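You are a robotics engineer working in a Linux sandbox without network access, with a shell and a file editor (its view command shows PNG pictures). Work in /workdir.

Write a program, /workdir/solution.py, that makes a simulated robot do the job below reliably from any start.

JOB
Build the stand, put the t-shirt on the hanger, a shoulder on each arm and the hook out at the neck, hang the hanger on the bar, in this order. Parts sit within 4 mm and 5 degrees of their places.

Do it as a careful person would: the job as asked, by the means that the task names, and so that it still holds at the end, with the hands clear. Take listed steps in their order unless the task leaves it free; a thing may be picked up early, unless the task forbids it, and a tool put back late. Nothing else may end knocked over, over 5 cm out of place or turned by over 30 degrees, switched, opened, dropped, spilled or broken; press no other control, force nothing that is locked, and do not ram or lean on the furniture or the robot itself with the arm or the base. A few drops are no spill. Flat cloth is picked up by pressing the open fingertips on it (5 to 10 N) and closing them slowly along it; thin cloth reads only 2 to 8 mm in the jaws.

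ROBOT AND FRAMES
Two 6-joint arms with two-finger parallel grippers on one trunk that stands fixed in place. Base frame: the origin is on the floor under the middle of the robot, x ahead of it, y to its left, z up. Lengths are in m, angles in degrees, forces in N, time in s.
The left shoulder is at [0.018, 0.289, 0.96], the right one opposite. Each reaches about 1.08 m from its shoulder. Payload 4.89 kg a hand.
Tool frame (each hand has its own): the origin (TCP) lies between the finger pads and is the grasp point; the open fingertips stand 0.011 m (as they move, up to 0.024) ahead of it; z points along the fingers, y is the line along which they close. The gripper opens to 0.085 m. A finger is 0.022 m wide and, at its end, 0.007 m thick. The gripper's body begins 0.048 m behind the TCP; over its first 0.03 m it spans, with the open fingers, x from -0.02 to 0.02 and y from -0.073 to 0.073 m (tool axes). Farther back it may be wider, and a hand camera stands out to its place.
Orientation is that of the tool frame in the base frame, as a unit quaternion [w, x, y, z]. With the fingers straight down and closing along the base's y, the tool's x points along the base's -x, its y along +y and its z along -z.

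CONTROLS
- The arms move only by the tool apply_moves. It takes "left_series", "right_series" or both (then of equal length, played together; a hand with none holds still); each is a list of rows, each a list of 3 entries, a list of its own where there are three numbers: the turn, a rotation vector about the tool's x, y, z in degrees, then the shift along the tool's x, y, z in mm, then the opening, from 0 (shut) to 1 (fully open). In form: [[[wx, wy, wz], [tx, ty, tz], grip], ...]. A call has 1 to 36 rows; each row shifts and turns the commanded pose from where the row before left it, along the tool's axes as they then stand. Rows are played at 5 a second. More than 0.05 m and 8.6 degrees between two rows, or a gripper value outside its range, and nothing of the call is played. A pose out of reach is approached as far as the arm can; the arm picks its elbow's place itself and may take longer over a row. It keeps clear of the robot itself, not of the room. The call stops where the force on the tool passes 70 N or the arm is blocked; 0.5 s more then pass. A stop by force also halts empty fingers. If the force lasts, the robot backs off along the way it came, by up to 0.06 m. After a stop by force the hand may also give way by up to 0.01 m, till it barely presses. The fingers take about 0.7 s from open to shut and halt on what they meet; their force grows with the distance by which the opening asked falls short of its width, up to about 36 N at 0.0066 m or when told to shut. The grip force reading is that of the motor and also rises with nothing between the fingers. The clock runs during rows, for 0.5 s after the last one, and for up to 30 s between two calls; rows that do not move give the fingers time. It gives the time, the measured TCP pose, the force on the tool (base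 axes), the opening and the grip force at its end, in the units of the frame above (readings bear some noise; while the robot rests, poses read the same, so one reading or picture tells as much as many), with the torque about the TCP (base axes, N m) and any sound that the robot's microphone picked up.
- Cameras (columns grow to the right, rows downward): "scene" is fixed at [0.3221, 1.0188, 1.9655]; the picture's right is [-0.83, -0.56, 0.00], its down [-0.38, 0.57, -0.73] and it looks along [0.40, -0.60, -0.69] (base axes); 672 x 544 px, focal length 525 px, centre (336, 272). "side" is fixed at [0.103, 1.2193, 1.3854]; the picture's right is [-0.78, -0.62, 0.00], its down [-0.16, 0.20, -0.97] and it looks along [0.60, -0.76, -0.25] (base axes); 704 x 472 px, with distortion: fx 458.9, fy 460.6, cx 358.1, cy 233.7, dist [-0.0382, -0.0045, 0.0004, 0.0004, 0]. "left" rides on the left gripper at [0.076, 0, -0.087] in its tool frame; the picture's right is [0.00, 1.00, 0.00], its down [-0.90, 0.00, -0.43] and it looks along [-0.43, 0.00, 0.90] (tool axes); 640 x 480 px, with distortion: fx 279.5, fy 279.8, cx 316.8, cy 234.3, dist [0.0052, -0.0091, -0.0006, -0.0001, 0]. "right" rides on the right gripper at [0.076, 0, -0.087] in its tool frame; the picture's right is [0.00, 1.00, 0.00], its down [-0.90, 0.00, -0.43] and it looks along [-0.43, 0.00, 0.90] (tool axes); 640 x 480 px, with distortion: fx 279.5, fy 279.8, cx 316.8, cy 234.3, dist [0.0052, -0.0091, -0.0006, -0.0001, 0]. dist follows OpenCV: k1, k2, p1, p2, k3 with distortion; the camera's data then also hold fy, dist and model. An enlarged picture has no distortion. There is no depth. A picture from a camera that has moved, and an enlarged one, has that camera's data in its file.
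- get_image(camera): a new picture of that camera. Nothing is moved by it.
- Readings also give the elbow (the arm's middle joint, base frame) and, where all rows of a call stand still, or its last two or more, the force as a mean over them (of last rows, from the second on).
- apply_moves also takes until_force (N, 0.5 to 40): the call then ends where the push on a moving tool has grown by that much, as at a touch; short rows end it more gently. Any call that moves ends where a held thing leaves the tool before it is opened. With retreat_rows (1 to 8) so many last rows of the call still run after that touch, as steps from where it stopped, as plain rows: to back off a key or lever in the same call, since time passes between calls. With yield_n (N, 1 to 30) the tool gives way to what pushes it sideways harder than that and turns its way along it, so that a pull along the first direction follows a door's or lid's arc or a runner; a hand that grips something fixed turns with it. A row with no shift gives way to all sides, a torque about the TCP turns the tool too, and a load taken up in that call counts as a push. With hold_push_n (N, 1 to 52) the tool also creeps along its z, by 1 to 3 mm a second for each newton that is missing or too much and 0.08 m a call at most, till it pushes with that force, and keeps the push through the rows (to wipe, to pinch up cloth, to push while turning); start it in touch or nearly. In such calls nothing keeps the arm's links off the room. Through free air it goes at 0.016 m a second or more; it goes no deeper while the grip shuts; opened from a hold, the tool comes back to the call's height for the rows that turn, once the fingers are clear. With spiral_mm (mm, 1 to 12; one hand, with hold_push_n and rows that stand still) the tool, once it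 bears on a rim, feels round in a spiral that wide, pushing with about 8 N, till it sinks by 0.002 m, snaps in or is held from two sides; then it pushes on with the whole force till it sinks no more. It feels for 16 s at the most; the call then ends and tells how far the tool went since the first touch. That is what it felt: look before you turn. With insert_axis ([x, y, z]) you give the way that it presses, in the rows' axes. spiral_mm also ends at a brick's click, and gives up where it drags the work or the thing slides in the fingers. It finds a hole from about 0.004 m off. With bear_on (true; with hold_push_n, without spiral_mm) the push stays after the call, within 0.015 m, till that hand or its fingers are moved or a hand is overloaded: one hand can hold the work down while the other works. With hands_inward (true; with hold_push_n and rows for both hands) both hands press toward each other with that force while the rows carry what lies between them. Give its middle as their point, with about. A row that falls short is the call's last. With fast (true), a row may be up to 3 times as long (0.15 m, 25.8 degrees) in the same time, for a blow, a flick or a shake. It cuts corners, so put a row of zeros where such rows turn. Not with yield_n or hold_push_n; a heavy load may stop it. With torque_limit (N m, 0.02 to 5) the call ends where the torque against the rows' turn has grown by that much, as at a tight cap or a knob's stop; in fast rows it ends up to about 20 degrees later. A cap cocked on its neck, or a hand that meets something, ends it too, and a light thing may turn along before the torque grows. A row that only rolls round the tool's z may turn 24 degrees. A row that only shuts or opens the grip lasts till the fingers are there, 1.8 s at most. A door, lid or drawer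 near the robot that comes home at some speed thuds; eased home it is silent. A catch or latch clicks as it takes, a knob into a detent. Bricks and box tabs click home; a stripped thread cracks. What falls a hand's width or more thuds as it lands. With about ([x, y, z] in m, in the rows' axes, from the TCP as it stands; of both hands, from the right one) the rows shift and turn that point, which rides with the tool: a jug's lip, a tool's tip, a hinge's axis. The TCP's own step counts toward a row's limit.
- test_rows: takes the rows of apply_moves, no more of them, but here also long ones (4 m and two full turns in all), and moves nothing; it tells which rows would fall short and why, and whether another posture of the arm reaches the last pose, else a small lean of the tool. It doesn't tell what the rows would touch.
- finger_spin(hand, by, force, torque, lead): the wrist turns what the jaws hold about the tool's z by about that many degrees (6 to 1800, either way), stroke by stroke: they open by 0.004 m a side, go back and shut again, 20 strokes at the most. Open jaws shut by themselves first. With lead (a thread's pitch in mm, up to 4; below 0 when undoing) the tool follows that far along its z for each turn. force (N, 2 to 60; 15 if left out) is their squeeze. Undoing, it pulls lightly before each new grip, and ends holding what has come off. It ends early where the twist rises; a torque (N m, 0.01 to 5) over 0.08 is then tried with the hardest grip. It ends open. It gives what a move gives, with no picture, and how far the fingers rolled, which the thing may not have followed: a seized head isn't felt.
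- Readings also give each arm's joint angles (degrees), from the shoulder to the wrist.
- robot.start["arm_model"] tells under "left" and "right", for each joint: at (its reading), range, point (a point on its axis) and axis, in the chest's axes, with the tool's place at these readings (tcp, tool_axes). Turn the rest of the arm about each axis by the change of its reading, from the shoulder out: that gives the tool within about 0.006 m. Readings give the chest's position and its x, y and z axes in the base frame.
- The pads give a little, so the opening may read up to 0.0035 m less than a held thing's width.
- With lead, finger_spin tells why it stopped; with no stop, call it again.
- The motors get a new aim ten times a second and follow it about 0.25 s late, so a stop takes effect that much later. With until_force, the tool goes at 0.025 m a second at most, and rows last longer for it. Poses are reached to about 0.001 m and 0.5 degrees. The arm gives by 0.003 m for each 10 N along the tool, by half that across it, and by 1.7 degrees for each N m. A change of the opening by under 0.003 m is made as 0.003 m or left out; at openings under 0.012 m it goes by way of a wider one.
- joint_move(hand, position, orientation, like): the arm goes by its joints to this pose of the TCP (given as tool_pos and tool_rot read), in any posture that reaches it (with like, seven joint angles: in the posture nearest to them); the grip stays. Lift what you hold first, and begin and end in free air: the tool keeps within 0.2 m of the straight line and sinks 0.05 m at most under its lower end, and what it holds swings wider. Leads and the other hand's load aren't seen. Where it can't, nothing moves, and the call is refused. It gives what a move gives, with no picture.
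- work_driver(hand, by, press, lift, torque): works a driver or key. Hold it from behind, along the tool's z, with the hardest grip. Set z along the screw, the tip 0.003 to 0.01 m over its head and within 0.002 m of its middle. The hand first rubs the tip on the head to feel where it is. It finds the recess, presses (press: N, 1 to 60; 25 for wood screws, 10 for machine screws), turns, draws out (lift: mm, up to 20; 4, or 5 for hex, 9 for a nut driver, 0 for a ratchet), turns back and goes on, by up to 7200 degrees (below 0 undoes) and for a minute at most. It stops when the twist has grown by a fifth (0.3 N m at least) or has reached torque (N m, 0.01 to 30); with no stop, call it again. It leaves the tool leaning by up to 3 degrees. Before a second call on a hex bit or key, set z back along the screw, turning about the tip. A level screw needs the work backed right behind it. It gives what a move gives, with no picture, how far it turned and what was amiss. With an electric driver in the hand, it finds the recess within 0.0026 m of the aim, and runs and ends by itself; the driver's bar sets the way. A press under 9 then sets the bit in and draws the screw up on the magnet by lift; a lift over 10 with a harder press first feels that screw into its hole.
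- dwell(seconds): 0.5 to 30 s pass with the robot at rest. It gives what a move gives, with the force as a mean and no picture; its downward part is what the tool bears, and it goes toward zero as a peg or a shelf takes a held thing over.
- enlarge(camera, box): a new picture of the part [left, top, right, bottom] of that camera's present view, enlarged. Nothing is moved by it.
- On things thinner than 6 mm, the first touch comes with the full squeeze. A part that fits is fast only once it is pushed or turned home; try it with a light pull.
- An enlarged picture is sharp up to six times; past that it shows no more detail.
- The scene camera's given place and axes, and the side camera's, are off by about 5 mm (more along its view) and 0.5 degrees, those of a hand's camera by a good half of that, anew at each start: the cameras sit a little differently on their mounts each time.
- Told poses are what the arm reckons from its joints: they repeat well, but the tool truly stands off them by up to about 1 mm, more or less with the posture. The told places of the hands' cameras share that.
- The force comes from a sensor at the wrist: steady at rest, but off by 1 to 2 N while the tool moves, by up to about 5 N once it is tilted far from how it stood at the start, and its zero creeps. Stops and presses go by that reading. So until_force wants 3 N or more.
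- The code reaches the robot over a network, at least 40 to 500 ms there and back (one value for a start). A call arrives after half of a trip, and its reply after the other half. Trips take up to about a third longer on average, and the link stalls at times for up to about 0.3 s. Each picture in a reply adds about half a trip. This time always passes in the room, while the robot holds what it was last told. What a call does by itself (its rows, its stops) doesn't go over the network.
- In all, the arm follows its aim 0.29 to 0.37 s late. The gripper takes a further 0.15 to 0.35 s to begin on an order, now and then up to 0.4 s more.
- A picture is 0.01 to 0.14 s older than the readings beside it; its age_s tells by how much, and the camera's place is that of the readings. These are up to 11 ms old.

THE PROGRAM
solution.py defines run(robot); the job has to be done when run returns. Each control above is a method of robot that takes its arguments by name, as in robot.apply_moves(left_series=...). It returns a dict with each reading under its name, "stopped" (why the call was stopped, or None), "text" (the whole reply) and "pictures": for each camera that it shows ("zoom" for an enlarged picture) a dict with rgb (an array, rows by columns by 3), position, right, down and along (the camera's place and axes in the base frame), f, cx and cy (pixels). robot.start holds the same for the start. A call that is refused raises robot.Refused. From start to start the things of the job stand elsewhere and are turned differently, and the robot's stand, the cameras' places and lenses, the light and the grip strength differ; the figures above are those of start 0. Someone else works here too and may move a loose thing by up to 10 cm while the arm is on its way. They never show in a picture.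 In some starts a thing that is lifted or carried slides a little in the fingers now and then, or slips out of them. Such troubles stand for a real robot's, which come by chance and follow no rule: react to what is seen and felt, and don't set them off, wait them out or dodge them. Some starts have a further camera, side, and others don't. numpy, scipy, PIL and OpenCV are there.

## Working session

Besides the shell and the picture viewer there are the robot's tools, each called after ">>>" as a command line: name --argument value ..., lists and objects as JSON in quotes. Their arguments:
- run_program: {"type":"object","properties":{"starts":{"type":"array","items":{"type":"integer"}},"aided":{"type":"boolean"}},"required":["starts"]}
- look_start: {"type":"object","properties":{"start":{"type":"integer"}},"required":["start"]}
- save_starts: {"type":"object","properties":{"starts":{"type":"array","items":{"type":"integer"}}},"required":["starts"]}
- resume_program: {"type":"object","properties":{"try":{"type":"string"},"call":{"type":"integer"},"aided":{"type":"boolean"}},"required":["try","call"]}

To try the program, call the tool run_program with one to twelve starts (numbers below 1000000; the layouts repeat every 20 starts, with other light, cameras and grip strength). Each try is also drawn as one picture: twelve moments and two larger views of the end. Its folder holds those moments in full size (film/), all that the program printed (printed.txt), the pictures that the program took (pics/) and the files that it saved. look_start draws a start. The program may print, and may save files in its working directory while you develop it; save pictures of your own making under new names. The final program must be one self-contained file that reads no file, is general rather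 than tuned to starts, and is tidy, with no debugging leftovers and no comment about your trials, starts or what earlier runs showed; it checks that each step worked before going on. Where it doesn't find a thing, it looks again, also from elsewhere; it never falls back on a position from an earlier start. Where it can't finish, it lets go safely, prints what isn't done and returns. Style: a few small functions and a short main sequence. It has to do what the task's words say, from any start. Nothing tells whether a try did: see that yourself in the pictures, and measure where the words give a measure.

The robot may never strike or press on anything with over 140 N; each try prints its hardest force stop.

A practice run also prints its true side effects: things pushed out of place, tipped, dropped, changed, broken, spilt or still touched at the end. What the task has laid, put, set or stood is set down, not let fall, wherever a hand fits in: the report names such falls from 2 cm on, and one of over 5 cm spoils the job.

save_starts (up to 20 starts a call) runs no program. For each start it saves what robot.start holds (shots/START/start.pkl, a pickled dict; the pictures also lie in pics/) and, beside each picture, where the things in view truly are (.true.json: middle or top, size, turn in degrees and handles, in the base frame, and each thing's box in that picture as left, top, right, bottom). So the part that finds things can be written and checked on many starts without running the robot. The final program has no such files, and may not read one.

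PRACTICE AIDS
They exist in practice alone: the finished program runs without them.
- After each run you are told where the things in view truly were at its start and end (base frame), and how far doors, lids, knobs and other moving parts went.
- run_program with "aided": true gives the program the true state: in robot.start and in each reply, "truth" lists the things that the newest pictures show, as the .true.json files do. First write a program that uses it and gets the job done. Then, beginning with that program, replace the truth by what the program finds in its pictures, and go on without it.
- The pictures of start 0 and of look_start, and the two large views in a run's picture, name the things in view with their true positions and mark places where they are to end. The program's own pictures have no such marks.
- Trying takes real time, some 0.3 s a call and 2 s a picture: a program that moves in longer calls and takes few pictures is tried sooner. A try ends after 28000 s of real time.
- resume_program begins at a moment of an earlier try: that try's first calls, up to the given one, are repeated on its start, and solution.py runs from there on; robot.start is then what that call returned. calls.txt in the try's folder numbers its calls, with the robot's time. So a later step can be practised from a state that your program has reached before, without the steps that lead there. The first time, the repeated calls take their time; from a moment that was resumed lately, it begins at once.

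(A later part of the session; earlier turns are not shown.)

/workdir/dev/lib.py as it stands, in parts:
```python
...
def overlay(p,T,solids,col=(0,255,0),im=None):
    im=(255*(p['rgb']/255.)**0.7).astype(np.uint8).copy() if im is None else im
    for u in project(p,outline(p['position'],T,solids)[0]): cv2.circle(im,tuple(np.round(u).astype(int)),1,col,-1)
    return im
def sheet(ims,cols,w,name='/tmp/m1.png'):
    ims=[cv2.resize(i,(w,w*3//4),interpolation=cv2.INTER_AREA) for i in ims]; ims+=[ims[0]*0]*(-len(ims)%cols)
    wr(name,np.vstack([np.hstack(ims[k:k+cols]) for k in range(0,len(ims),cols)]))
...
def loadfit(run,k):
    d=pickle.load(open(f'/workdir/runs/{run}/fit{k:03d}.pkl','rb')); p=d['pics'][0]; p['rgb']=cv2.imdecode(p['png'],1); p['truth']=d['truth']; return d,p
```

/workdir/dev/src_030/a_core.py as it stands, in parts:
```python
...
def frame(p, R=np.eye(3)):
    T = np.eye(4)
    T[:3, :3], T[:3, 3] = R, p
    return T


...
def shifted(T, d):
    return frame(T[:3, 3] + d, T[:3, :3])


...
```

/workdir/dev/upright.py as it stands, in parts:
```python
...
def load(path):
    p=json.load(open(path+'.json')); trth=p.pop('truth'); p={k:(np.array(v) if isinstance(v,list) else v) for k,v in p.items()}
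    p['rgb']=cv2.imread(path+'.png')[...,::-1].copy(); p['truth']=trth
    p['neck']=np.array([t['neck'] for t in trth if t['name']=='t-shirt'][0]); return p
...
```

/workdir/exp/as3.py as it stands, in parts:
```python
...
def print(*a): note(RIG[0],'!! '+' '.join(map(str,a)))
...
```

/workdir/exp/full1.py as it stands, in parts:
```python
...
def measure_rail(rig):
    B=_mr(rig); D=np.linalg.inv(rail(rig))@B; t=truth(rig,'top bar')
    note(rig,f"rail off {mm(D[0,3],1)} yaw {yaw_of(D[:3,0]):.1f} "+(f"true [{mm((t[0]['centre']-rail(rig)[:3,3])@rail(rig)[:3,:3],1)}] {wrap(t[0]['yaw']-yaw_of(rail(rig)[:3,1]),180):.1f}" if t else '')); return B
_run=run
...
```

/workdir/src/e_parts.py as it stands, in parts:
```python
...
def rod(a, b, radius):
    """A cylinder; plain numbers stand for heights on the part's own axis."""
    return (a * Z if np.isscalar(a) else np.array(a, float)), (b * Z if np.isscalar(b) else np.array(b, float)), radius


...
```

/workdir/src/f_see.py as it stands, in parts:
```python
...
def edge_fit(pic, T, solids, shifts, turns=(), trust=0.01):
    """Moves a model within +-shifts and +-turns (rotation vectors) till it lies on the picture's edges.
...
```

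```bash
cd /workdir && cat > dev/barfit.py <<'EOF'
exec(open('/workdir/dev/lib.py').read())
out=[]
for f in sorted(glob.glob('/workdir/runs/0*/fit*.pkl')):
    try: d=pickle.load(open(f,'rb'))
    except Exception as e: continue
    if len(d['solids'])==2 and abs(d['solids'][0][0][2]-0.016)<1e-6 and len(d['turns'])==1 and abs(np.linalg.norm(d['turns'][0])-14)<.01 and np.linalg.norm(d['shifts'][0])>0.01:
        out.append(f)
        T=d['tools'][0]; 
        print(f[14:],round(d['score'],2),'prior',(np.linalg.inv(T)@d['T']@frame(0.008*Z))[:3,3]*1000,'fit',((np.linalg.inv(T)@d['R']@frame(0.008*Z))[:3,3]*1000).round(1), np.degrees(Rotation.from_matrix((np.linalg.inv(d['T'])@d['R'])[:3,:3]).as_rotvec()).round(1))
json.dump(out,open('/tmp/barfits.json','w'))
EOF
python3 dev/barfit.py
```

```text
022_start24/fit033.pkl 0.66 prior [40.9353  0.6691  6.2475] fit [52.9  0.3  4.1] [18.1  0.  -0. ]
022_start24/fit034.pkl 0.64 prior [52.8418  0.3624  4.274 ] fit [52.9 -0.7  1.6] [-10.8  -0.    0. ]
022_start24/fit035.pkl 0.73 prior [-347.1488   -1.3539    2.132 ] fit [-348.4   -1.1    3.3] [9.6 0.  0. ]
022_start26/fit038.pkl 0.54 prior [39.9431 -2.8959  2.7838] fit [52.7 -3.   6.9] [-4.1 -0.  -0. ]
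022_start26/fit039.pkl 0.57 prior [51.8179 -2.4758  7.6327] fit [51.8 -2.5  7.6] [2.6 0.  0. ]
022_start26/fit040.pkl 0.8 prior [-348.1767   -0.5822    8.5117] fit [-345.3   -0.8    7.1] [-14.6  -0.    0. ]
024_start20/fit045.pkl 0.82 prior [38.4008  1.4519 -2.9637] fit [48.2 -0.2 -5.5] [-10.1   0.    0. ]
024_start20/fit055.pkl 0.55 prior [43.4562 -0.4427 11.2998] fit [32.6  1.8 13. ] [ 0.4 -0.  -0. ]
024_start20/fit061.pkl 0.49 prior [33.7883  1.8073 11.8986] fit [37.9  3.2 13.1] [-2.  0.  0.]
024_start20/fit067.pkl 0.5 prior [37.0312  3.9792 16.6206] fit [36.4  4.7 18.1] [-0.9  0.   0. ]
024_start24/fit053.pkl 0.81 prior [40.2939 -1.3611 -4.0228] fit [52.1  0.7 -8. ] [-11.8   0.   -0. ]
024_start24/fit063.pkl 0.44 prior [42.675   1.4217 16.7219] fit [43.1  0.9  8.2] [-17.3   0.   -0. ]
025_start24/fit087.pkl 0.78 prior [39.1558  0.0641 -2.7595] fit [50.9  0.1 -2.2] [-8.  0.  0.]
026_start39/fit094.pkl 0.74 prior [41.3624 -3.5041 -3.7427] fit [53.8 -0.5 -2.2] [-7.4  0.   0. ]
026_start40/fit091.pkl 0.8 prior [37.6242  1.7707 -2.6177] fit [48.3  0.1 -5.3] [-12.2  -0.    0. ]
026_start44/fit090.pkl 0.78 prior [39.2115 -0.6595 -3.2141] fit [51.3 -1.2 -3.2] [-7.7  0.   0. ]
026_start44/fit104.pkl 0.88 prior [51.2738 -0.6194 -2.2232] fit [51.2 -0.6 -2.9] [-1.1 -0.  -0. ]
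030_start300/fit093.pkl 0.8 prior [40.6501 -0.8293 -3.5548] fit [51.3 -0.5 -5.6] [-9.4  0.  -0. ]
030_start301/fit087.pkl 0.78 prior [37.9489  0.9403 -4.8145] fit [50.   0.7 -7.1] [-8.7  0.   0. ]
030_start302/fit095.pkl 0.82 prior [41.4726 -2.7656 -2.1694] fit [50.   0.8 -1.5] [-9.5  0.   0. ]
030_start303/fit093.pkl 0.79 prior [41.6749 -1.5753  0.2816] fit [52.   0.2 -1.8] [-8.7 -0.  -0. ]
030_start304/fit085.pkl 0.79 prior [36.6485  0.9266 -5.3887] fit [46.7 -0.5 -7.9] [-12.6  -0.    0. ]
030_start305/fit085.pkl 0.78 prior [38.4934 -1.2021 -4.7401] fit [53.9 -0.1 -7.6] [-9.1 -0.   0. ]
030_start306/fit087.pkl 0.82 prior [41.4997 -2.3181 -3.9349] fit [51.5  0.7 -4.8] [-11.5   0.    0. ]
030_start307/fit087.pkl 0.78 prior [38.9364 -0.3973 -5.3881] fit [48.6  0.5 -6. ] [-13.4   0.    0. ]
030_start308/fit085.pkl 0.53 prior [37.6876  3.525  -2.1471] fit [18.2  5.2 -1.5] [5.5 0.  0. ]
030_start308/fit099.pkl 0.49 prior [18.1665  5.2632 -1.13  ] fit [17.8  5.4 -1. ] [-1.7 -0.  -0. ]
030_start308/fit113.pkl 0.52 prior [17.8374  5.3672 -1.0386] fit [18.   5.6 -0.3] [-0. -0.  0.]
030_start308/fit127.pkl 0.49 prior [17.677   5.0056 -0.1566] fit [21.8  5.1 -3.8] [-6. -0. -0.]
030_start308/fit141.pkl 0.49 prior [23.5102  4.0058 -6.2517] fit [21.   4.6 -3.8] [-3.5 -0.  -0. ]
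030_start309/fit095.pkl 0.79 prior [41.7561  0.8824 -0.5106] fit [54.7 -0.1 -1.4] [-8.9 -0.  -0. ]
030_start310/fit085.pkl 0.64 prior [39.0123  3.0409 -0.4176] fit [ 55.5   1.3 -10.7] [-9.6 -0.   0. ]
```

```bash
cd /workdir && grep -n -A40 'pick .* bar' runs/030_start308/log.txt | cut -c1-220 | head -70
```

```text
44:[20:22:35 t=765.0] pick right bar 0.96 err [-10,2,0] y-7 t11 gap 0.0151 
45-[20:23:24 t=805.2]   mouth [1.7,0.1,-1.0] end [-0.5,0.2,0.4] 0.0deg #85:53 51 57 59 51 53
46-[20:23:41 t=819.7] !! the bar is not seen where it should be; trying again #91:81 41 81 47 43 12 45 16
47-[20:23:55 t=831.7]   mouth [1.8,-0.2,-1.5] end [-0.4,0.3,-0.8] 1.5deg #99:49 51 52 55 55 55
48-[20:24:12 t=846.1] !! the bar is not seen where it should be; trying again #105:81 43 81 51 47 12 52 15
49-[20:24:50 t=873.9]   mouth [1.9,0.5,-1.1] end [-1.6,2.7,-0.1] 0.6deg #113:52 52 51 56 48 53
50-[20:25:07 t=887.5] !! the bar is not seen where it should be; trying again #119:79 47 79 50 48 10 45 17
51-[20:25:21 t=898.7]   mouth [1.8,0.5,-1.3] end [0.1,-0.4,-0.8] 0.4deg #127:49 46 58 63 50 51
52-[20:25:37 t=912.2] !! the bar is not seen where it should be; trying again #133:75 42 75 47 48 12 48 16
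53-[20:25:52 t=923.4]   mouth [1.2,1.6,-0.6] end [0.1,2.3,-0.2] 2.7deg #141:49 50 53 54 48 48
54-[20:26:10 t=937.5] !! the bar is not seen where it should be; not done: build the stand, put the shirt on the hanger, hang the hanger on the bar #147:77 39 77 47 10 8 12 10
55-[20:26:17 t=943.9] state base[899,-39,751]y-92t0 tube[905,162,1240]y-18t180 hook[892,-265,1117]y-93t6 head[894,-240,1409]y-144t0 tube[894,-240,1240]y-89t180 hook[907,187,1117]y86t7 head[905,163,1409]y36t0 bar[806,10,1
```

```bash
cd /workdir && cat dev/percept.py; grep -h 'pick .* bar' runs/030_*/log.txt | cut -c1-120; grep -h 'pick .* tube' runs/030_start30[0-3]/log.txt | cut -c1-120
```

```text
"""rods and small parts on the saved pictures of runs, against the start's truth"""
import sys
src=sys.argv[1]
exec(open('/workdir/dev/lib.py').read().replace('/workdir/src/',f'/workdir/{src}/'))
MID={'joiner':[0,0,.038],'hook':[.025,0,.0115],'head':[0,0,.036],'knob':[0,0,.016],'tube':[0,0,.1675],'bar':[0,0,.008]}
def things(n):
    return list({(x['name'],tuple(x['centre'])):x for f in glob.glob(f'/workdir/shots/{n%20}/pics/*.true.json') for x in json.load(open(f))['things']}.values())
def err(p,th):
    c=placed(p.pose,MID[p.kind]); t=min((t for t in th if t['name']==NAMES[p.kind]),key=lambda t:np.linalg.norm(c-t['centre'])); return (c-t['centre'])*1000,t
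mode=sys.argv[2]
for d in [d for a in sys.argv[3:] for d in sorted(glob.glob(f'/workdir/runs/{a}'))]:
    n=int(d.split('start')[1]); th=things(n); out=[]
    if mode=='over':
        fs=sorted(f for f in glob.glob(d+'/pics/*.png') if ('left' in f or 'right' in f) and '000_' not in f)[:4]
        ps=distinct([q for f in fs for pic in [loadraw(f)] for q in rods(TopView([pic], [*pic['position'][:2], RACK_HEIGHT] + 0.2 * X, (0.45, 0.45), 0.003))])
        out=[f"{p.kind[0]}{e[0]:.0f},{e[1]:.0f}" for p in sorted(ps,key=lambda p:-p.middle[1]) for e in [err(p,th)[0]]]
    else:
        for f in sorted(glob.glob(d+'/pics/*zoom.json')):
            j=json.load(open(f)); pos=np.array(j['position'])
            if mode=='long' and j['f']<400 and j['along'][2]<-0.7 and pos[1]<-0.1 and pos[2]<1.2:
                p=loadraw(f[:-5]+'.png'); spot=on_level(p,[320,175],RACK_HEIGHT)
                ps=rods(TopView([p],spot,(0.33,0.33),0.002)); out.append('('+' '.join(f"{p.kind[0]}{e[0]:.0f},{e[1]:.0f}"+('!' if abs(e[2])>5 else '') for p in sorted(ps,key=lambda p:-p.middle[1]) for e in [err(p,th)[0]])+')')
            if mode=='small' and 700<j['f']<900 and pos[2]<1.0:
                p=loadpic(f[:-5]+'.png'); p['clear']=np.ones(p['rgb'].shape[:2],np.float32); spot=on_level(p,np.array(p['rgb'].shape[1::-1])/2,0.735)
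                ps=[q for q in small_parts(TopView([p],spot,(0.1,0.1),0.0005)) if q.kind in('hook','knob')]
                out+=[f"{q.kind[0]}{q.score*100:.0f}:{np.linalg.norm(e):.0f},{wrap(yaw_of(q.pose[:3,0] if q.kind=='hook' else -q.pose[:3,2])-t['yaw']):.0f}" for q in ps for e,t in [err(q,th)]]
    print(n,' '.join(out))
[20:22:47 t=737.4] pick right bar 0.95 err [-10,-2,0] y15 t11 gap 0.0151 
[20:22:45 t=720.2] pick right bar 0.97 err [-13,4,0] y-11 t11 gap 0.0151 
[20:22:21 t=715.4] pick right bar 0.95 err [-11,1,0] y3 t11 gap 0.0152 
[20:21:28 t=656.8] pick right bar 0.92 err [-10,2,0] y-9 t11 gap 0.0152 
[20:22:42 t=674.6] pick right bar 0.98 err [-11,-2,0] y16 t11 gap 0.0152 
[20:24:08 t=822.6] pick right bar 0.97 err [-16,3,0] y-8 t11 gap 0.0152 
[20:24:56 t=783.8] pick right bar 0.97 err [-9,-0,0] y-2 t11 gap 0.0152 
[20:21:43 t=681.5] pick right bar 0.95 err [-10,-3,0] y19 t11 gap 0.0152 
[20:22:35 t=765.0] pick right bar 0.96 err [-10,2,0] y-7 t11 gap 0.0151 
[20:22:32 t=702.5] pick right bar 0.95 err [-12,3,0] y-9 t11 gap 0.0151 
[20:20:46 t=632.1] pick right bar 0.98 err [-12,-1,0] y4 t11 gap 0.0152 
[20:09:48 t=52.7] pick left tube 0.98 err [1,-0,0] y-75 t90 gap 0.0155 
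[20:10:56 t=119.3] pick right tube 0.99 err [-0,0,0] y-75 t90 gap 0.0155 
[20:13:36 t=262.8] pick right tube 0.96 err [-1,0,0] y-75 t90 gap 0.0151 
[20:15:00 t=338.3] pick right tube 0.96 err [0,0,0] y-75 t90 gap 0.0151 
[20:09:39 t=42.6] pick right tube 1.00 err [-2,1,0] y-100 t90 gap 0.0157 
[20:10:51 t=108.5] pick right tube 1.00 err [-2,1,0] y-100 t90 gap 0.0151 
[20:14:10 t=278.8] pick right tube 1.00 err [-1,2,0] y-100 t90 gap 0.0151 
[20:15:30 t=349.8] pick right tube 1.00 err [-1,1,0] y-100 t90 gap 0.0151 
[20:09:06 t=45.9] pick right tube 0.96 err [1,1,0] y-87 t90 gap 0.0155 
[20:10:23 t=117.5] pick right tube 0.98 err [1,1,0] y-87 t90 gap 0.0152 
[20:13:19 t=268.1] pick right tube 0.99 err [2,0,0] y-87 t90 gap 0.0152 
[20:14:40 t=339.4] pick right tube 1.00 err [1,0,0] y-87 t90 gap 0.0152 
[20:09:31 t=55.3] pick left tube 0.94 err [2,-1,0] y-99 t90 gap 0.0155 
[20:10:27 t=107.5] pick right tube 0.94 err [2,-0,0] y-99 t90 gap 0.0152 
[20:13:10 t=250.2] pick right tube 0.95 err [1,-0,0] y-99 t90 gap 0.0152 
[20:14:29 t=321.4] pick right tube 0.93 err [1,-1,0] y-99 t90 gap 0.0152 
```

```bash
cd /workdir && time python3 dev/percept.py src long '030_*' 2>&1 | cut -c1-330
```

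```text
300 (t-2,-4 t-3,-4 t-3,-5 t-4,-4) (t-3,-3 t-4,-4 t-4,-4 b-4,-4) (t-4,-3 t-4,-3 b-3,-3) (t-4,-2 b-3,-2) (b-4,-2)
301 (t-5,1 t-5,1 t-6,-0 t-6,-1) (t-5,2 t-6,1 t-5,-0 b-6,1) (t-5,2 t-5,0 b-6,1) (t-6,1 b-5,2) (b-6,3)
302 (t1,-1 t1,-2 t1,-2 t1,-3) (t2,-0 t1,-1 t2,-1 b1,-2) (t1,-0 t1,-0 b2,-1) (t1,0 b4,-1) (b3,0)
303 (t3,-2 t4,-1 t3,-2 t3,-1 b3,-2) (t5,-1 t4,-2 t4,-3 t3,-4) (t4,-0 t4,-1 t4,-0 b4,-1) (t3,-1 t3,-1 b3,-1) (t3,-1 b3,-1) (b3,-1)
304 (t3,2 t3,2 t2,2 t2,1 b3,1) (t4,2 t3,1 t3,2 t3,1) (t3,2 t2,2 t2,1 b3,2) (t2,3 t2,3 b3,2) (t2,4 b3,4) (b2,4)
305 (t-2,4 t-1,3 t-2,4 t-2,3) (t-2,3 t-1,4 t-3,3 b-2,4) (t-2,4 t-3,4 b-2,5) () () (t-1,4 t-2,4 b-3,5) (t-3,3 b-2,5) (b-3,4)
306 (t3,1 t4,-0 t5,-1 t5,-1) (t4,-0 t5,-1 t4,-1 b5,-1) (t5,-0 t4,-1 b5,-1) (t4,-0 b5,-0) (b5,0)
307 (t-2,-1 t-1,-1 t-3,-2 t-2,-3) (t-2,-2 t-3,-2 t-2,-3 b-1,-3) (t2,1 t2,0 b3,0) (t1,0 b3,1) (b3,1)
308 (t3,4 t3,4 t3,3 t4,3) (t2,5 t3,4 t3,4 b4,4) (t3,4 t3,4 b3,4) (t2,4 b3,5) (b3,5)
309 (t-2,1 t-2,1 t-2,-0 t-3,-0) (t-2,2 t-2,1 t-3,1 b-3,0) (t-2,2 t-2,2 b-2,1) (t-2,3 b-2,2) (b-2,3)
310 (t3,-1 t3,-0 t2,0 t2,1) (t4,-0 t2,0 t2,1 b3,1) (t3,1 t2,2 b3,2) (t3,1 b3,2) (b2,1)
311 (t2,-1 t4,-1 t5,-1 t6,-2 b7,-3) (t3,-1 t3,-1 t4,-1 b1,-1) (t3,-0 t4,-0 b1,-1) (t4,0 b1,-0) (b2,-0) (b2,-0) (b2,-0) (b2,-0) (b2,-1) (b2,-1) (b2,-1) (b2,-1) (b2,-1) (b1,-1) (b2,-0) (b2,-0) () () (b1,-1) (b1,-1) () () (b2,-0) (b2,-0) (b1,-1) (b2,-1) (b2,-1) (b2,-1) (b2,-1) (b2,-1) (b2,-1) (b2,-1) (b2,-1) (b2,-1) (b1,-1) (b2,-1)
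real	0m50.029s
user	0m49.542s
sys	0m0.797s
```

```bash
cd /workdir && cat > dev/barfit2.py <<'EOF'
exec(open('/workdir/dev/lib.py').read())
EYE=[rod(0.008, -0.008, 0.0135), rod(-0.008, 0.008, 0.0135)]
ims=[]
for f in json.load(open('/tmp/barfits.json')):
    if '/022' in f or '/024' in f: continue
    d,pic=loadfit(f.split('/')[-2],int(f[-7:-4])); T=d['tools'][0]; res=[]
    for more in (0,0.011,0.02):
        eye=np.linalg.inv(T)@d['T']@frame([more,0,0.008])
        if eye[0,3]<0.03 or '308' in f and '085' not in f: continue
        eye=T@shifted(eye,-eye[1,3]*Y); e0=eye
        for play in (0.018,0.002):
            s,eye=edge_fit(pic,eye,EYE,[play*eye[:3,0],0.006*eye[:3,1]],[16*eye[:3,0]])
        res.append(f"{s:.2f} {((np.linalg.inv(T)@eye)[:3,3]*1000).round(1)} {np.degrees(Rotation.from_matrix((np.linalg.inv(e0)@eye)[:3,:3]).as_rotvec())[0]:.1f}")
    if res: print(f[14:],' | '.join(res)); ims.append(overlay(pic,eye,EYE))
sheet(ims[-12:],4,400)
EOF
python3 dev/barfit2.py
```

```text
025_start24/fit087.pkl 0.83 [50.3  0.  -1.2] -8.0 | 0.84 [50.1  0.2 -0.8] -8.9 | 0.86 [50.5  0.2 -1.8] -9.3
026_start39/fit094.pkl 0.86 [54.3 -0.  -3.6] -10.0 | 0.84 [54.1  0.1 -3.8] -10.9 | 0.83 [54.2  0.2 -4. ] -11.6
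026_start40/fit091.pkl 0.87 [48.2  0.  -5. ] -11.1 | 0.87 [48.1  0.  -5. ] -10.9 | 0.87 [48.2 -0.  -5.2] -10.8
026_start44/fit090.pkl 0.84 [52.  -0.4 -5. ] -11.3 | 0.81 [51.8 -0.2 -4.6] -12.0 | 0.81 [52.1 -0.3 -5.5] -11.5
026_start44/fit104.pkl 0.84 [51.5 -0.3 -3.7] -1.3 | 0.85 [51.5 -0.3 -3.8] -1.3 | 0.86 [51.5 -0.3 -3.7] -1.1
030_start300/fit093.pkl 0.87 [51.4 -0.2 -6.5] -11.0 | 0.87 [51.4 -0.2 -6.5] -10.8 | 0.84 [51.7  0.  -7.2] -11.7
030_start301/fit087.pkl 0.75 [49.   0.1 -4.7] -7.5 | 0.76 [49.1  0.1 -4.8] -7.6 | 0.77 [49.2  0.2 -4.9] -7.4
030_start302/fit095.pkl 0.76 [48.9 -0.1  0.8] -6.2 | 0.75 [49.1  0.   0. ] -7.1 | 0.78 [49.   0.3  0.1] -7.8
030_start303/fit093.pkl 0.78 [51.7 -0.1 -1.2] -7.4 | 0.82 [51.5  0.2 -0.7] -10.1 | 0.87 [51.8  0.3 -1.6] -10.3
030_start304/fit085.pkl 0.80 [47.3 -0.3 -9.8] -9.4 | 0.69 [ 47.6  -0.1 -10.8] -9.2 | 0.73 [ 47.5  -0.2 -10.6] -9.2
030_start305/fit085.pkl 0.88 [53.6  0.  -7.5] -11.3 | 0.88 [53.6  0.  -7.3] -11.1 | 0.89 [53.6  0.  -7.5] -11.1
030_start306/fit087.pkl 0.80 [51.6 -0.1 -3.6] -6.8 | 0.82 [51.6  0.1 -3.9] -8.0 | 0.81 [51.6  0.1 -3.9] -7.9
030_start307/fit087.pkl 0.87 [48.2  0.1 -5.4] -10.3 | 0.89 [48.3  0.1 -5.7] -11.1 | 0.88 [48.4  0.1 -5.9] -10.9
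030_start308/fit085.pkl 0.88 [49.4  0.1 -2.1] -11.3 | 0.88 [49.2 -0.  -1.5] -10.2 | 0.89 [49.1 -0.1 -1.4] -9.4
030_start309/fit095.pkl 0.86 [54.1  0.2 -0.3] -10.7 | 0.86 [54.4  0.  -1. ] -10.1 | 0.87 [54.5  0.1 -1. ] -10.5
030_start310/fit085.pkl 0.87 [51.4  0.1 -2.3] -11.8 | 0.87 [51.2 -0.  -1.6] -11.2 | 0.88 [51.3 -0.1 -1.9] -11.2
```

View /tmp/m1.png

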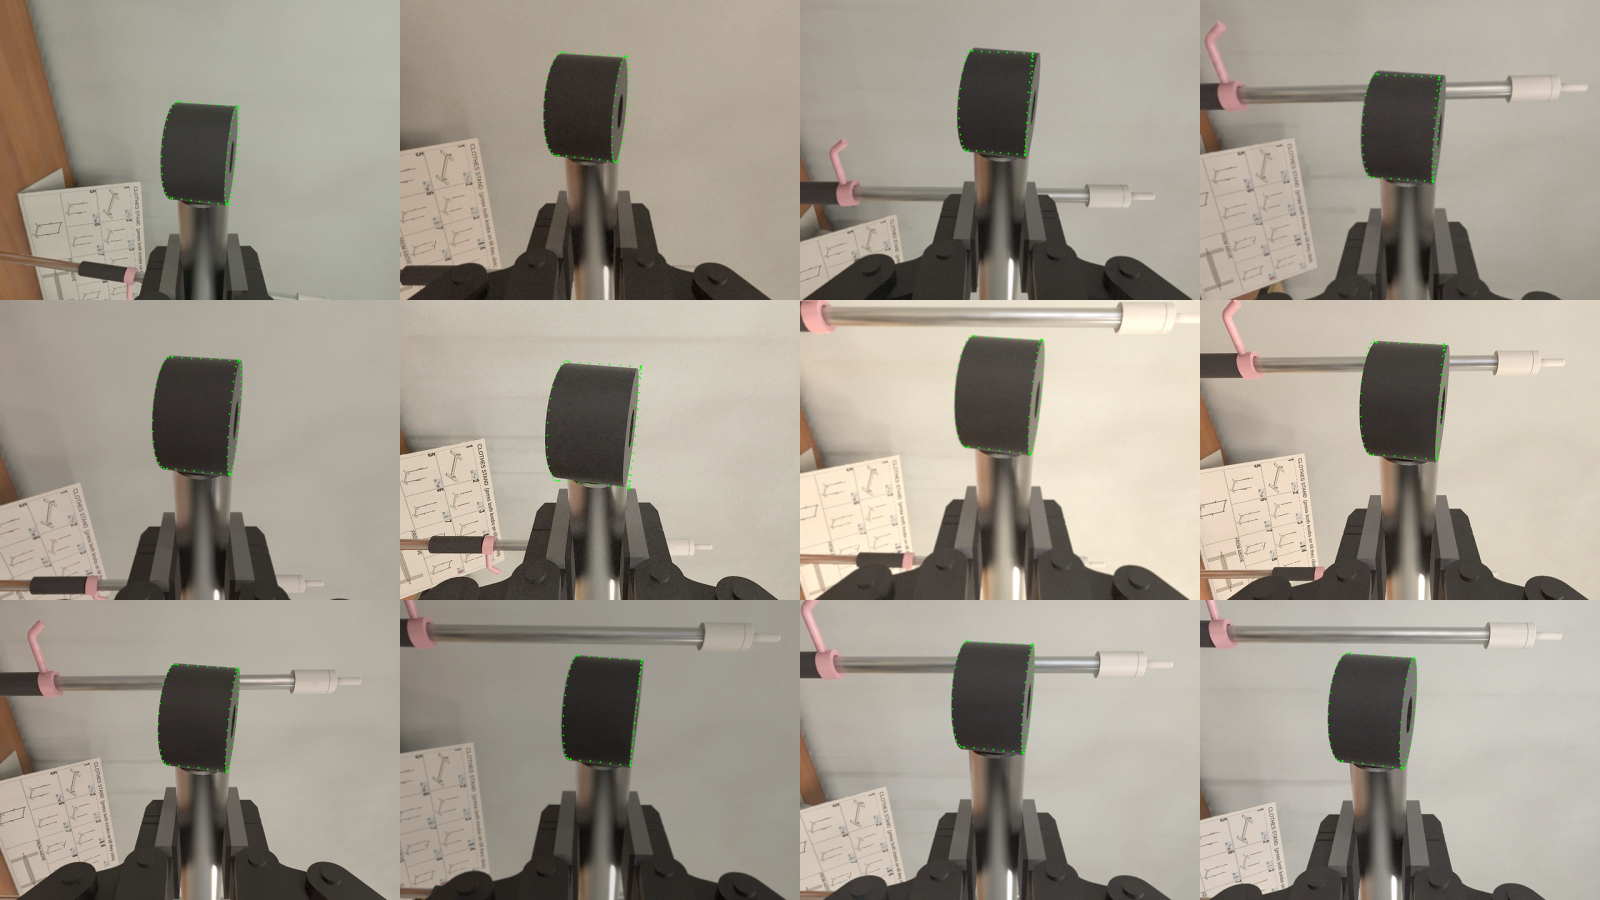

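```bash
cd /workdir && for d in runs/030_*; do echo -n "${d: -3}: "; grep -E 'rail off|build_stand|hang_up|centre_shirt' $d/log.txt | sed -E 's/^\[[^]]*\] //; s/gaps.*//; s/#.*//; s/rail off //' | tr '\n' '|'; echo; done
```

```text
300: -23.7 yaw 0.8 true [-23.6,-1.1,1.0] 0.6 |-1.4 yaw 0.4 true [-1.6,0.1,1.0] -0.4 |build_stand |centre_shirt |-1.3 yaw 0.3 true [-1.6,0.1,1.0] -0.4 |2.0 yaw 0.8 true [0.4,-0.7,1.0] 0.6 |hang_up |
301: 2.7 yaw 1.6 true [1.8,-0.7,1.0] 0.5 |2.5 yaw 1.4 true [1.7,0.3,1.0] 0.5 |1.8 yaw 1.1 true [1.7,0.3,1.0] -0.5 |2.4 yaw 1.2 true [1.7,0.3,1.0] -0.5 |build_stand |centre_shirt |2.2 yaw 1.0 true [1.7,0.3,1.0] -0.5 |11.6 yaw 1.1 true [11.8,-0.7,1.0] 0.5 |19.3 yaw 1.2 true [18.8,-0.6,1.0] 0.5 |23.6 yaw 1.9 true [21.8,-1.6,1.0] 0.5 |-2.4 yaw 0.6 true [-3.2,-0.8,1.0] -0.5 |hang_up |
302: -32.3 yaw -0.0 true [-28.6,0.9,1.0] 0.6 |-6.4 yaw -0.1 true [-2.6,0.8,1.0] 0.6 |-6.7 yaw -0.4 true [-2.6,0.8,1.0] 0.6 |-6.1 yaw -0.1 true [-2.6,0.8,1.0] 0.6 |build_stand |centre_shirt |-7.2 yaw -0.4 true [-2.6,0.8,1.0] 0.6 |23.2 yaw -0.6 true [27.4,0.6,0.0] -0.4 |-5.2 yaw -0.4 true [-0.6,0.8,1.0] 0.6 |-5.2 yaw -0.1 true [-1.6,0.8,1.0] 0.6 |-5.6 yaw -0.4 true [-1.6,0.8,1.0] -0.4 |hang_up |
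303: -25.5 yaw 0.9 true [-24.1,-2.9,1.0] 1.8 |-1.9 yaw -0.1 true [-1.0,1.0,1.0] -0.2 |build_stand |centre_shirt |-2.2 yaw 0.1 true [-1.0,1.0,1.0] -0.2 |-30.7 yaw 0.4 true [-29.7,0.1,0.0] 0.8 |-5.2 yaw 0.0 true [-4.2,0.6,1.0] -0.2 |-30.2 yaw 0.4 true [-29.5,1.1,0.0] 0.8 |-30.3 yaw 0.3 true [-29.7,0.1,0.0] 0.8 |hang_up |
304: -21.4 yaw -0.1 true [-22.0,-0.3,1.0] -0.3 |-23.7 yaw -0.0 true [-23.0,-0.3,1.0] -0.3 |-27.1 yaw -0.0 true [-27.0,-1.3,0.0] -0.3 |-28.7 yaw -0.2 true [-29.0,-1.3,0.0] -0.3 |build_stand |centre_shirt |-28.9 yaw -0.1 true [-29.0,-1.3,0.0] -0.3 |-27.9 yaw -0.2 true [-29.0,-3.3,0.0] -0.3 |-28.9 yaw -0.0 true [-30.0,-1.3,0.0] -0.3 |-30.2 yaw -0.0 true [-30.0,-1.3,0.0] -0.3 |-30.1 yaw -0.1 true [-30.0,-1.3,0.0] -0.3 |hang_up |
305: -18.6 yaw 1.3 true [-18.5,-1.1,1.0] 0.4 |-7.1 yaw 0.6 true [-5.4,-0.6,1.0] 0.4 |-2.0 yaw 0.2 true [-1.3,-0.0,1.0] -0.6 |build_stand |
306: -20.2 yaw 0.1 true [-19.3,0.6,1.0] -0.2 |-6.7 yaw 0.2 true [-6.4,-0.6,1.0] -0.2 |-1.9 yaw 0.0 true [-1.3,-0.0,1.0] -0.2 |build_stand |centre_shirt |-1.5 yaw 0.3 true [-1.3,-0.0,1.0] -0.2 |-4.0 yaw 0.3 true [-3.3,0.2,1.0] -0.2 |1.9 yaw 0.1 true [1.7,-0.3,1.0] -0.2 |hang_up |
307: -23.7 yaw 0.7 true [-22.5,0.5,1.0] 0.2 |-1.3 yaw 0.2 true [-0.5,1.0,1.0] -0.8 |build_stand |centre_shirt |-1.4 yaw 0.1 true [-0.5,1.0,1.0] -0.8 |-26.3 yaw 0.7 true [-25.5,0.4,1.0] 0.2 |-2.9 yaw 0.2 true [-1.5,1.0,1.0] 0.2 |hang_up |
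308: 
309: -25.4 yaw 0.3 true [-26.0,-0.7,1.0] 0.2 |-3.4 yaw 0.4 true [-3.9,0.2,1.0] 0.2 |build_stand |centre_shirt |-3.0 yaw 0.4 true [-3.9,0.2,1.0] 0.2 |-30.9 yaw 0.3 true [-31.9,0.6,0.0] 0.2 |-31.7 yaw 0.4 true [-31.9,0.6,0.0] 0.2 |-32.1 yaw 0.2 true [-32.9,0.6,0.0] 0.2 |-2.5 yaw 0.4 true [-2.9,1.2,1.0] 0.2 |hang_up |
310: 0.4 yaw 0.3 true [2.9,0.8,1.0] 0.5 |build_stand |centre_shirt |0.2 yaw 0.3 true [2.9,0.8,1.0] 0.5 |7.3 yaw -0.0 true [11.8,1.5,1.0] 0.5 |11.6 yaw -0.0 true [15.8,1.8,1.0] 0.5 |19.5 yaw 0.3 true [22.9,1.4,1.0] 0.5 |23.8 yaw 0.5 true [26.9,1.7,0.0] 0.5 |hang_up |
311: 
```

```bash
cd /workdir && grep -h '^.*state' runs/030_start30[03]/log.txt | cut -c1-700; ls runs/030_start303 | grep -v fit | head -50; tail -60 runs/030_start303/calls.txt | cut -c1-200
```

```text
[20:28:00 t=990.3] state base[857,92,751]y-96t0 tube[875,291,1240]y-13t180 hook[835,-132,1117]y-95t6 head[835,-107,1409]y-63t0 tube[836,-107,1240]y-80t180 hook[877,316,1118]y86t6 head[875,291,1409]y66t0 bar[855,92,1424]y84t0 knob[835,-107,1448]y-160t0 knob[875,291,1448]y176t0 
[21:15:49 t=1182.2] state base[857,92,751]y-96t0 tube[876,291,1240]y-13t180 hook[836,-133,1117]y-95t6 head[839,-108,1409]y-64t0 tube[838,-108,1240]y-80t180 hook[878,316,1117]y87t7 head[877,290,1409]y65t0 bar[857,91,1424]y85t0 knob[839,-108,1448]y-160t0 knob[877,290,1448]y176t0 hanger[858,93,1339]y-160t0 
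[20:28:12 t=953.8] state base[856,36,751]y-79t0 tube[819,233,1240]y-13t180 hook[897,-186,1118]y-80t6 head[818,233,1409]y-179t0 tube[892,-161,1240]y-86t180 hook[815,257,1118]y99t6 head[891,-161,1409]y-50t0 bar[854,36,1424]y100t0 knob[891,-161,1448]y-164t0 knob[818,233,1448]y170t0 
[21:28:22 t=1232.3] state base[856,36,751]y-79t0 tube[801,229,1240]y-12t176 hook[889,-187,1118]y-80t7 head[789,227,1408]y179t4 tube[876,-164,1240]y-87t176 hook[806,256,1118]y100t7 head[865,-166,1408]y-52t4 bar[825,30,1423]y101t4 knob[862,-166,1448]y-166t4 knob[786,227,1448]y168t4 hanger[825,31,1338]y-163t0 
0954_build_stand_scene.json
0954_build_stand_scene.png
0959_heap0.json
0959_heap0.png
0959_heap1.json
0959_heap1.png
0984_neck.json
0984_neck.png
0985_neck.json
0985_neck.png
0987_neck.json
0987_neck.png
0993_neck.json
0993_neck.png
0995_neck.json
0995_neck.png
0996_neck.json
0996_neck.png
1004_neck.json
1004_neck.png
1006_neck.json
1006_neck.png
1007_neck.json
1007_neck.png
1014_pinch_collar_right.json
1014_pinch_collar_right.png
1026_lay_down_right.json
1026_lay_down_right.png
1082_stretch_right.json
1082_stretch_right.png
1082_thread_far.json
1082_thread_far.png
1093_lift_shirt_far.json
1093_lift_shirt_far.png
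1114_z.json
1114_z.png
1128_z.json
1128_z.png
1141_centre_shirt_far.json
1141_centre_shirt_far.png
1141_z.json
1141_z.png
1232_hang_up_scene.json
1232_hang_up_scene.png
calls.txt
film
film.png
log.txt
miss193.json
miss193.png
484 1114.0 s enlarge
485 1114.4 s get_image
486 1117.8 s apply_moves
487 1120.0 s apply_moves
488 1123.2 s apply_moves
489 1125.1 s apply_moves
490 1127.7 s apply_moves
491 1127.8 s enlarge
492 1128.1 s get_image
493 1131.6 s apply_moves
494 1133.8 s apply_moves
495 1136.4 s apply_moves
496 1138.4 s apply_moves
497 1140.8 s apply_moves
498 1140.8 s enlarge
499 1141.2 s get_image
500 1141.3 s enlarge
501 1143.8 s apply_moves
502 1143.9 s enlarge
503 1147.2 s apply_moves
504 1151.8 s apply_moves
505 1155.8 s apply_moves
506 1157.4 s apply_moves
507 1159.1 s apply_moves
508 1163.5 s apply_moves
509 1163.6 s get_image
510 1166.9 s apply_moves
511 1166.9 s enlarge
512 1170.7 s apply_moves
513 1172.2 s apply_moves
514 1174.0 s apply_moves
515 1176.4 s apply_moves
516 1178.0 s apply_moves
517 1179.5 s apply_moves
518 1183.1 s apply_moves
519 1183.2 s enlarge
520 1186.9 s apply_moves
521 1188.5 s apply_moves
522 1190.0 s apply_moves
523 1191.2 s apply_moves
524 1192.6 s apply_moves
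525 1194.2 s apply_moves
526 1197.7 s apply_moves
527 1197.8 s enlarge
528 1201.5 s apply_moves
529 1203.1 s apply_moves
530 1205.4 s apply_moves
531 1207.7 s apply_moves
532 1209.3 s apply_moves
533 1210.9 s apply_moves
534 1214.5 s apply_moves
535 1214.5 s enlarge
536 1218.3 s apply_moves
537 1220.1 s apply_moves
538 1222.3 s apply_moves
539 1224.7 s apply_moves
540 1226.3 s apply_moves
541 1227.9 s apply_moves
542 1232.3 s apply_moves
543 1232.4 s get_image
```

```bash
cd /workdir && grep -E 'rail off|hook yaw|adjust|state' runs/030_start304/log.txt | cut -c1-420 | head -14; awk '$2>895 && $2<935' runs/030_start304/calls.txt | tr '\n' ';'; ls runs | grep -v start | head; ls runs/030_start304 | tail -5
```

```text
[20:26:05 t=832.0]   hook yaw 90.1 want 90.3 [-1,0,1] y88 t8 home z 1.4315 F [ 4.9 -2.5  7.2] 57
[20:26:11 t=838.3]   hook yaw -94.7 want -89.7 [-1,1,1] y-94 t8 #116:60
[20:26:27 t=852.5] adjust gaps 0.085 0.0429 neckR [685,-387,-102] 
[20:26:32 t=858.0]   hook yaw -89.7 want -89.7 [-1,1,-0] y-90 t7 #117:61
[20:26:39 t=864.9] rail off -21.4 yaw -0.1 true [-22.0,-0.3,1.0] -0.3 #118:43
[20:26:58 t=877.1] adjust gaps 0.0425 0.085 neckR [-73,1004,452] 
[20:27:01 t=880.4] rail off -23.7 yaw -0.0 true [-23.0,-0.3,1.0] -0.3 #119:43
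[20:27:20 t=892.2] adjust gaps 0.0425 0.085 neckR [-73,1005,452] 
[20:27:23 t=895.5] rail off -27.1 yaw -0.0 true [-27.0,-1.3,0.0] -0.3 #120:43
[20:27:43 t=907.3] adjust gaps 0.0425 0.085 neckR [-73,1004,452] 
[20:27:47 t=910.6] rail off -28.7 yaw -0.2 true [-29.0,-1.3,0.0] -0.3 #121:42
[20:28:08 t=922.9] adjust gaps 0.0425 0.085 neckR [-73,1005,452] 
[20:28:12 t=927.0] state base[903,53,751]y-89t0 tube[886,253,1240]y-13t176 hook[894,278,1117]y88t8 head[874,-147,1408]y111t4 tube[887,-147,1240]y-83t176 hook[895,-172,1117]y-93t8 head[874,253,1409]y-68t4 bar[873,52,1423]y90t4 knob[872,253,1448]y170t4 knob[871,-147,1448]y-162t4 
[21:13:26 t=1089.8] rail off -28.9 yaw -0.1 true [-29.0,-1.3,0.0] -0.3 #128:43
395 895.5 s apply_moves;396 895.5 s enlarge;397 898.9 s apply_moves;398 900.4 s apply_moves;399 902.5 s apply_moves;400 904.6 s apply_moves;401 905.8 s apply_moves;402 907.3 s apply_moves;403 910.6 s apply_moves;404 910.6 s enlarge;405 914.2 s apply_moves;406 915.8 s apply_moves;407 917.9 s apply_moves;408 920.2 s apply_moves;409 921.5 s apply_moves;410 922.9 s apply_moves;411 927.0 s apply_moves;412 927.1 s get_image;413 930.7 s apply_moves;414 930.7 s get_image;415 933.7 s apply_moves;416 933.8 s get_image;miss201.json
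miss201.png
pics
printed.txt
solution.py
```

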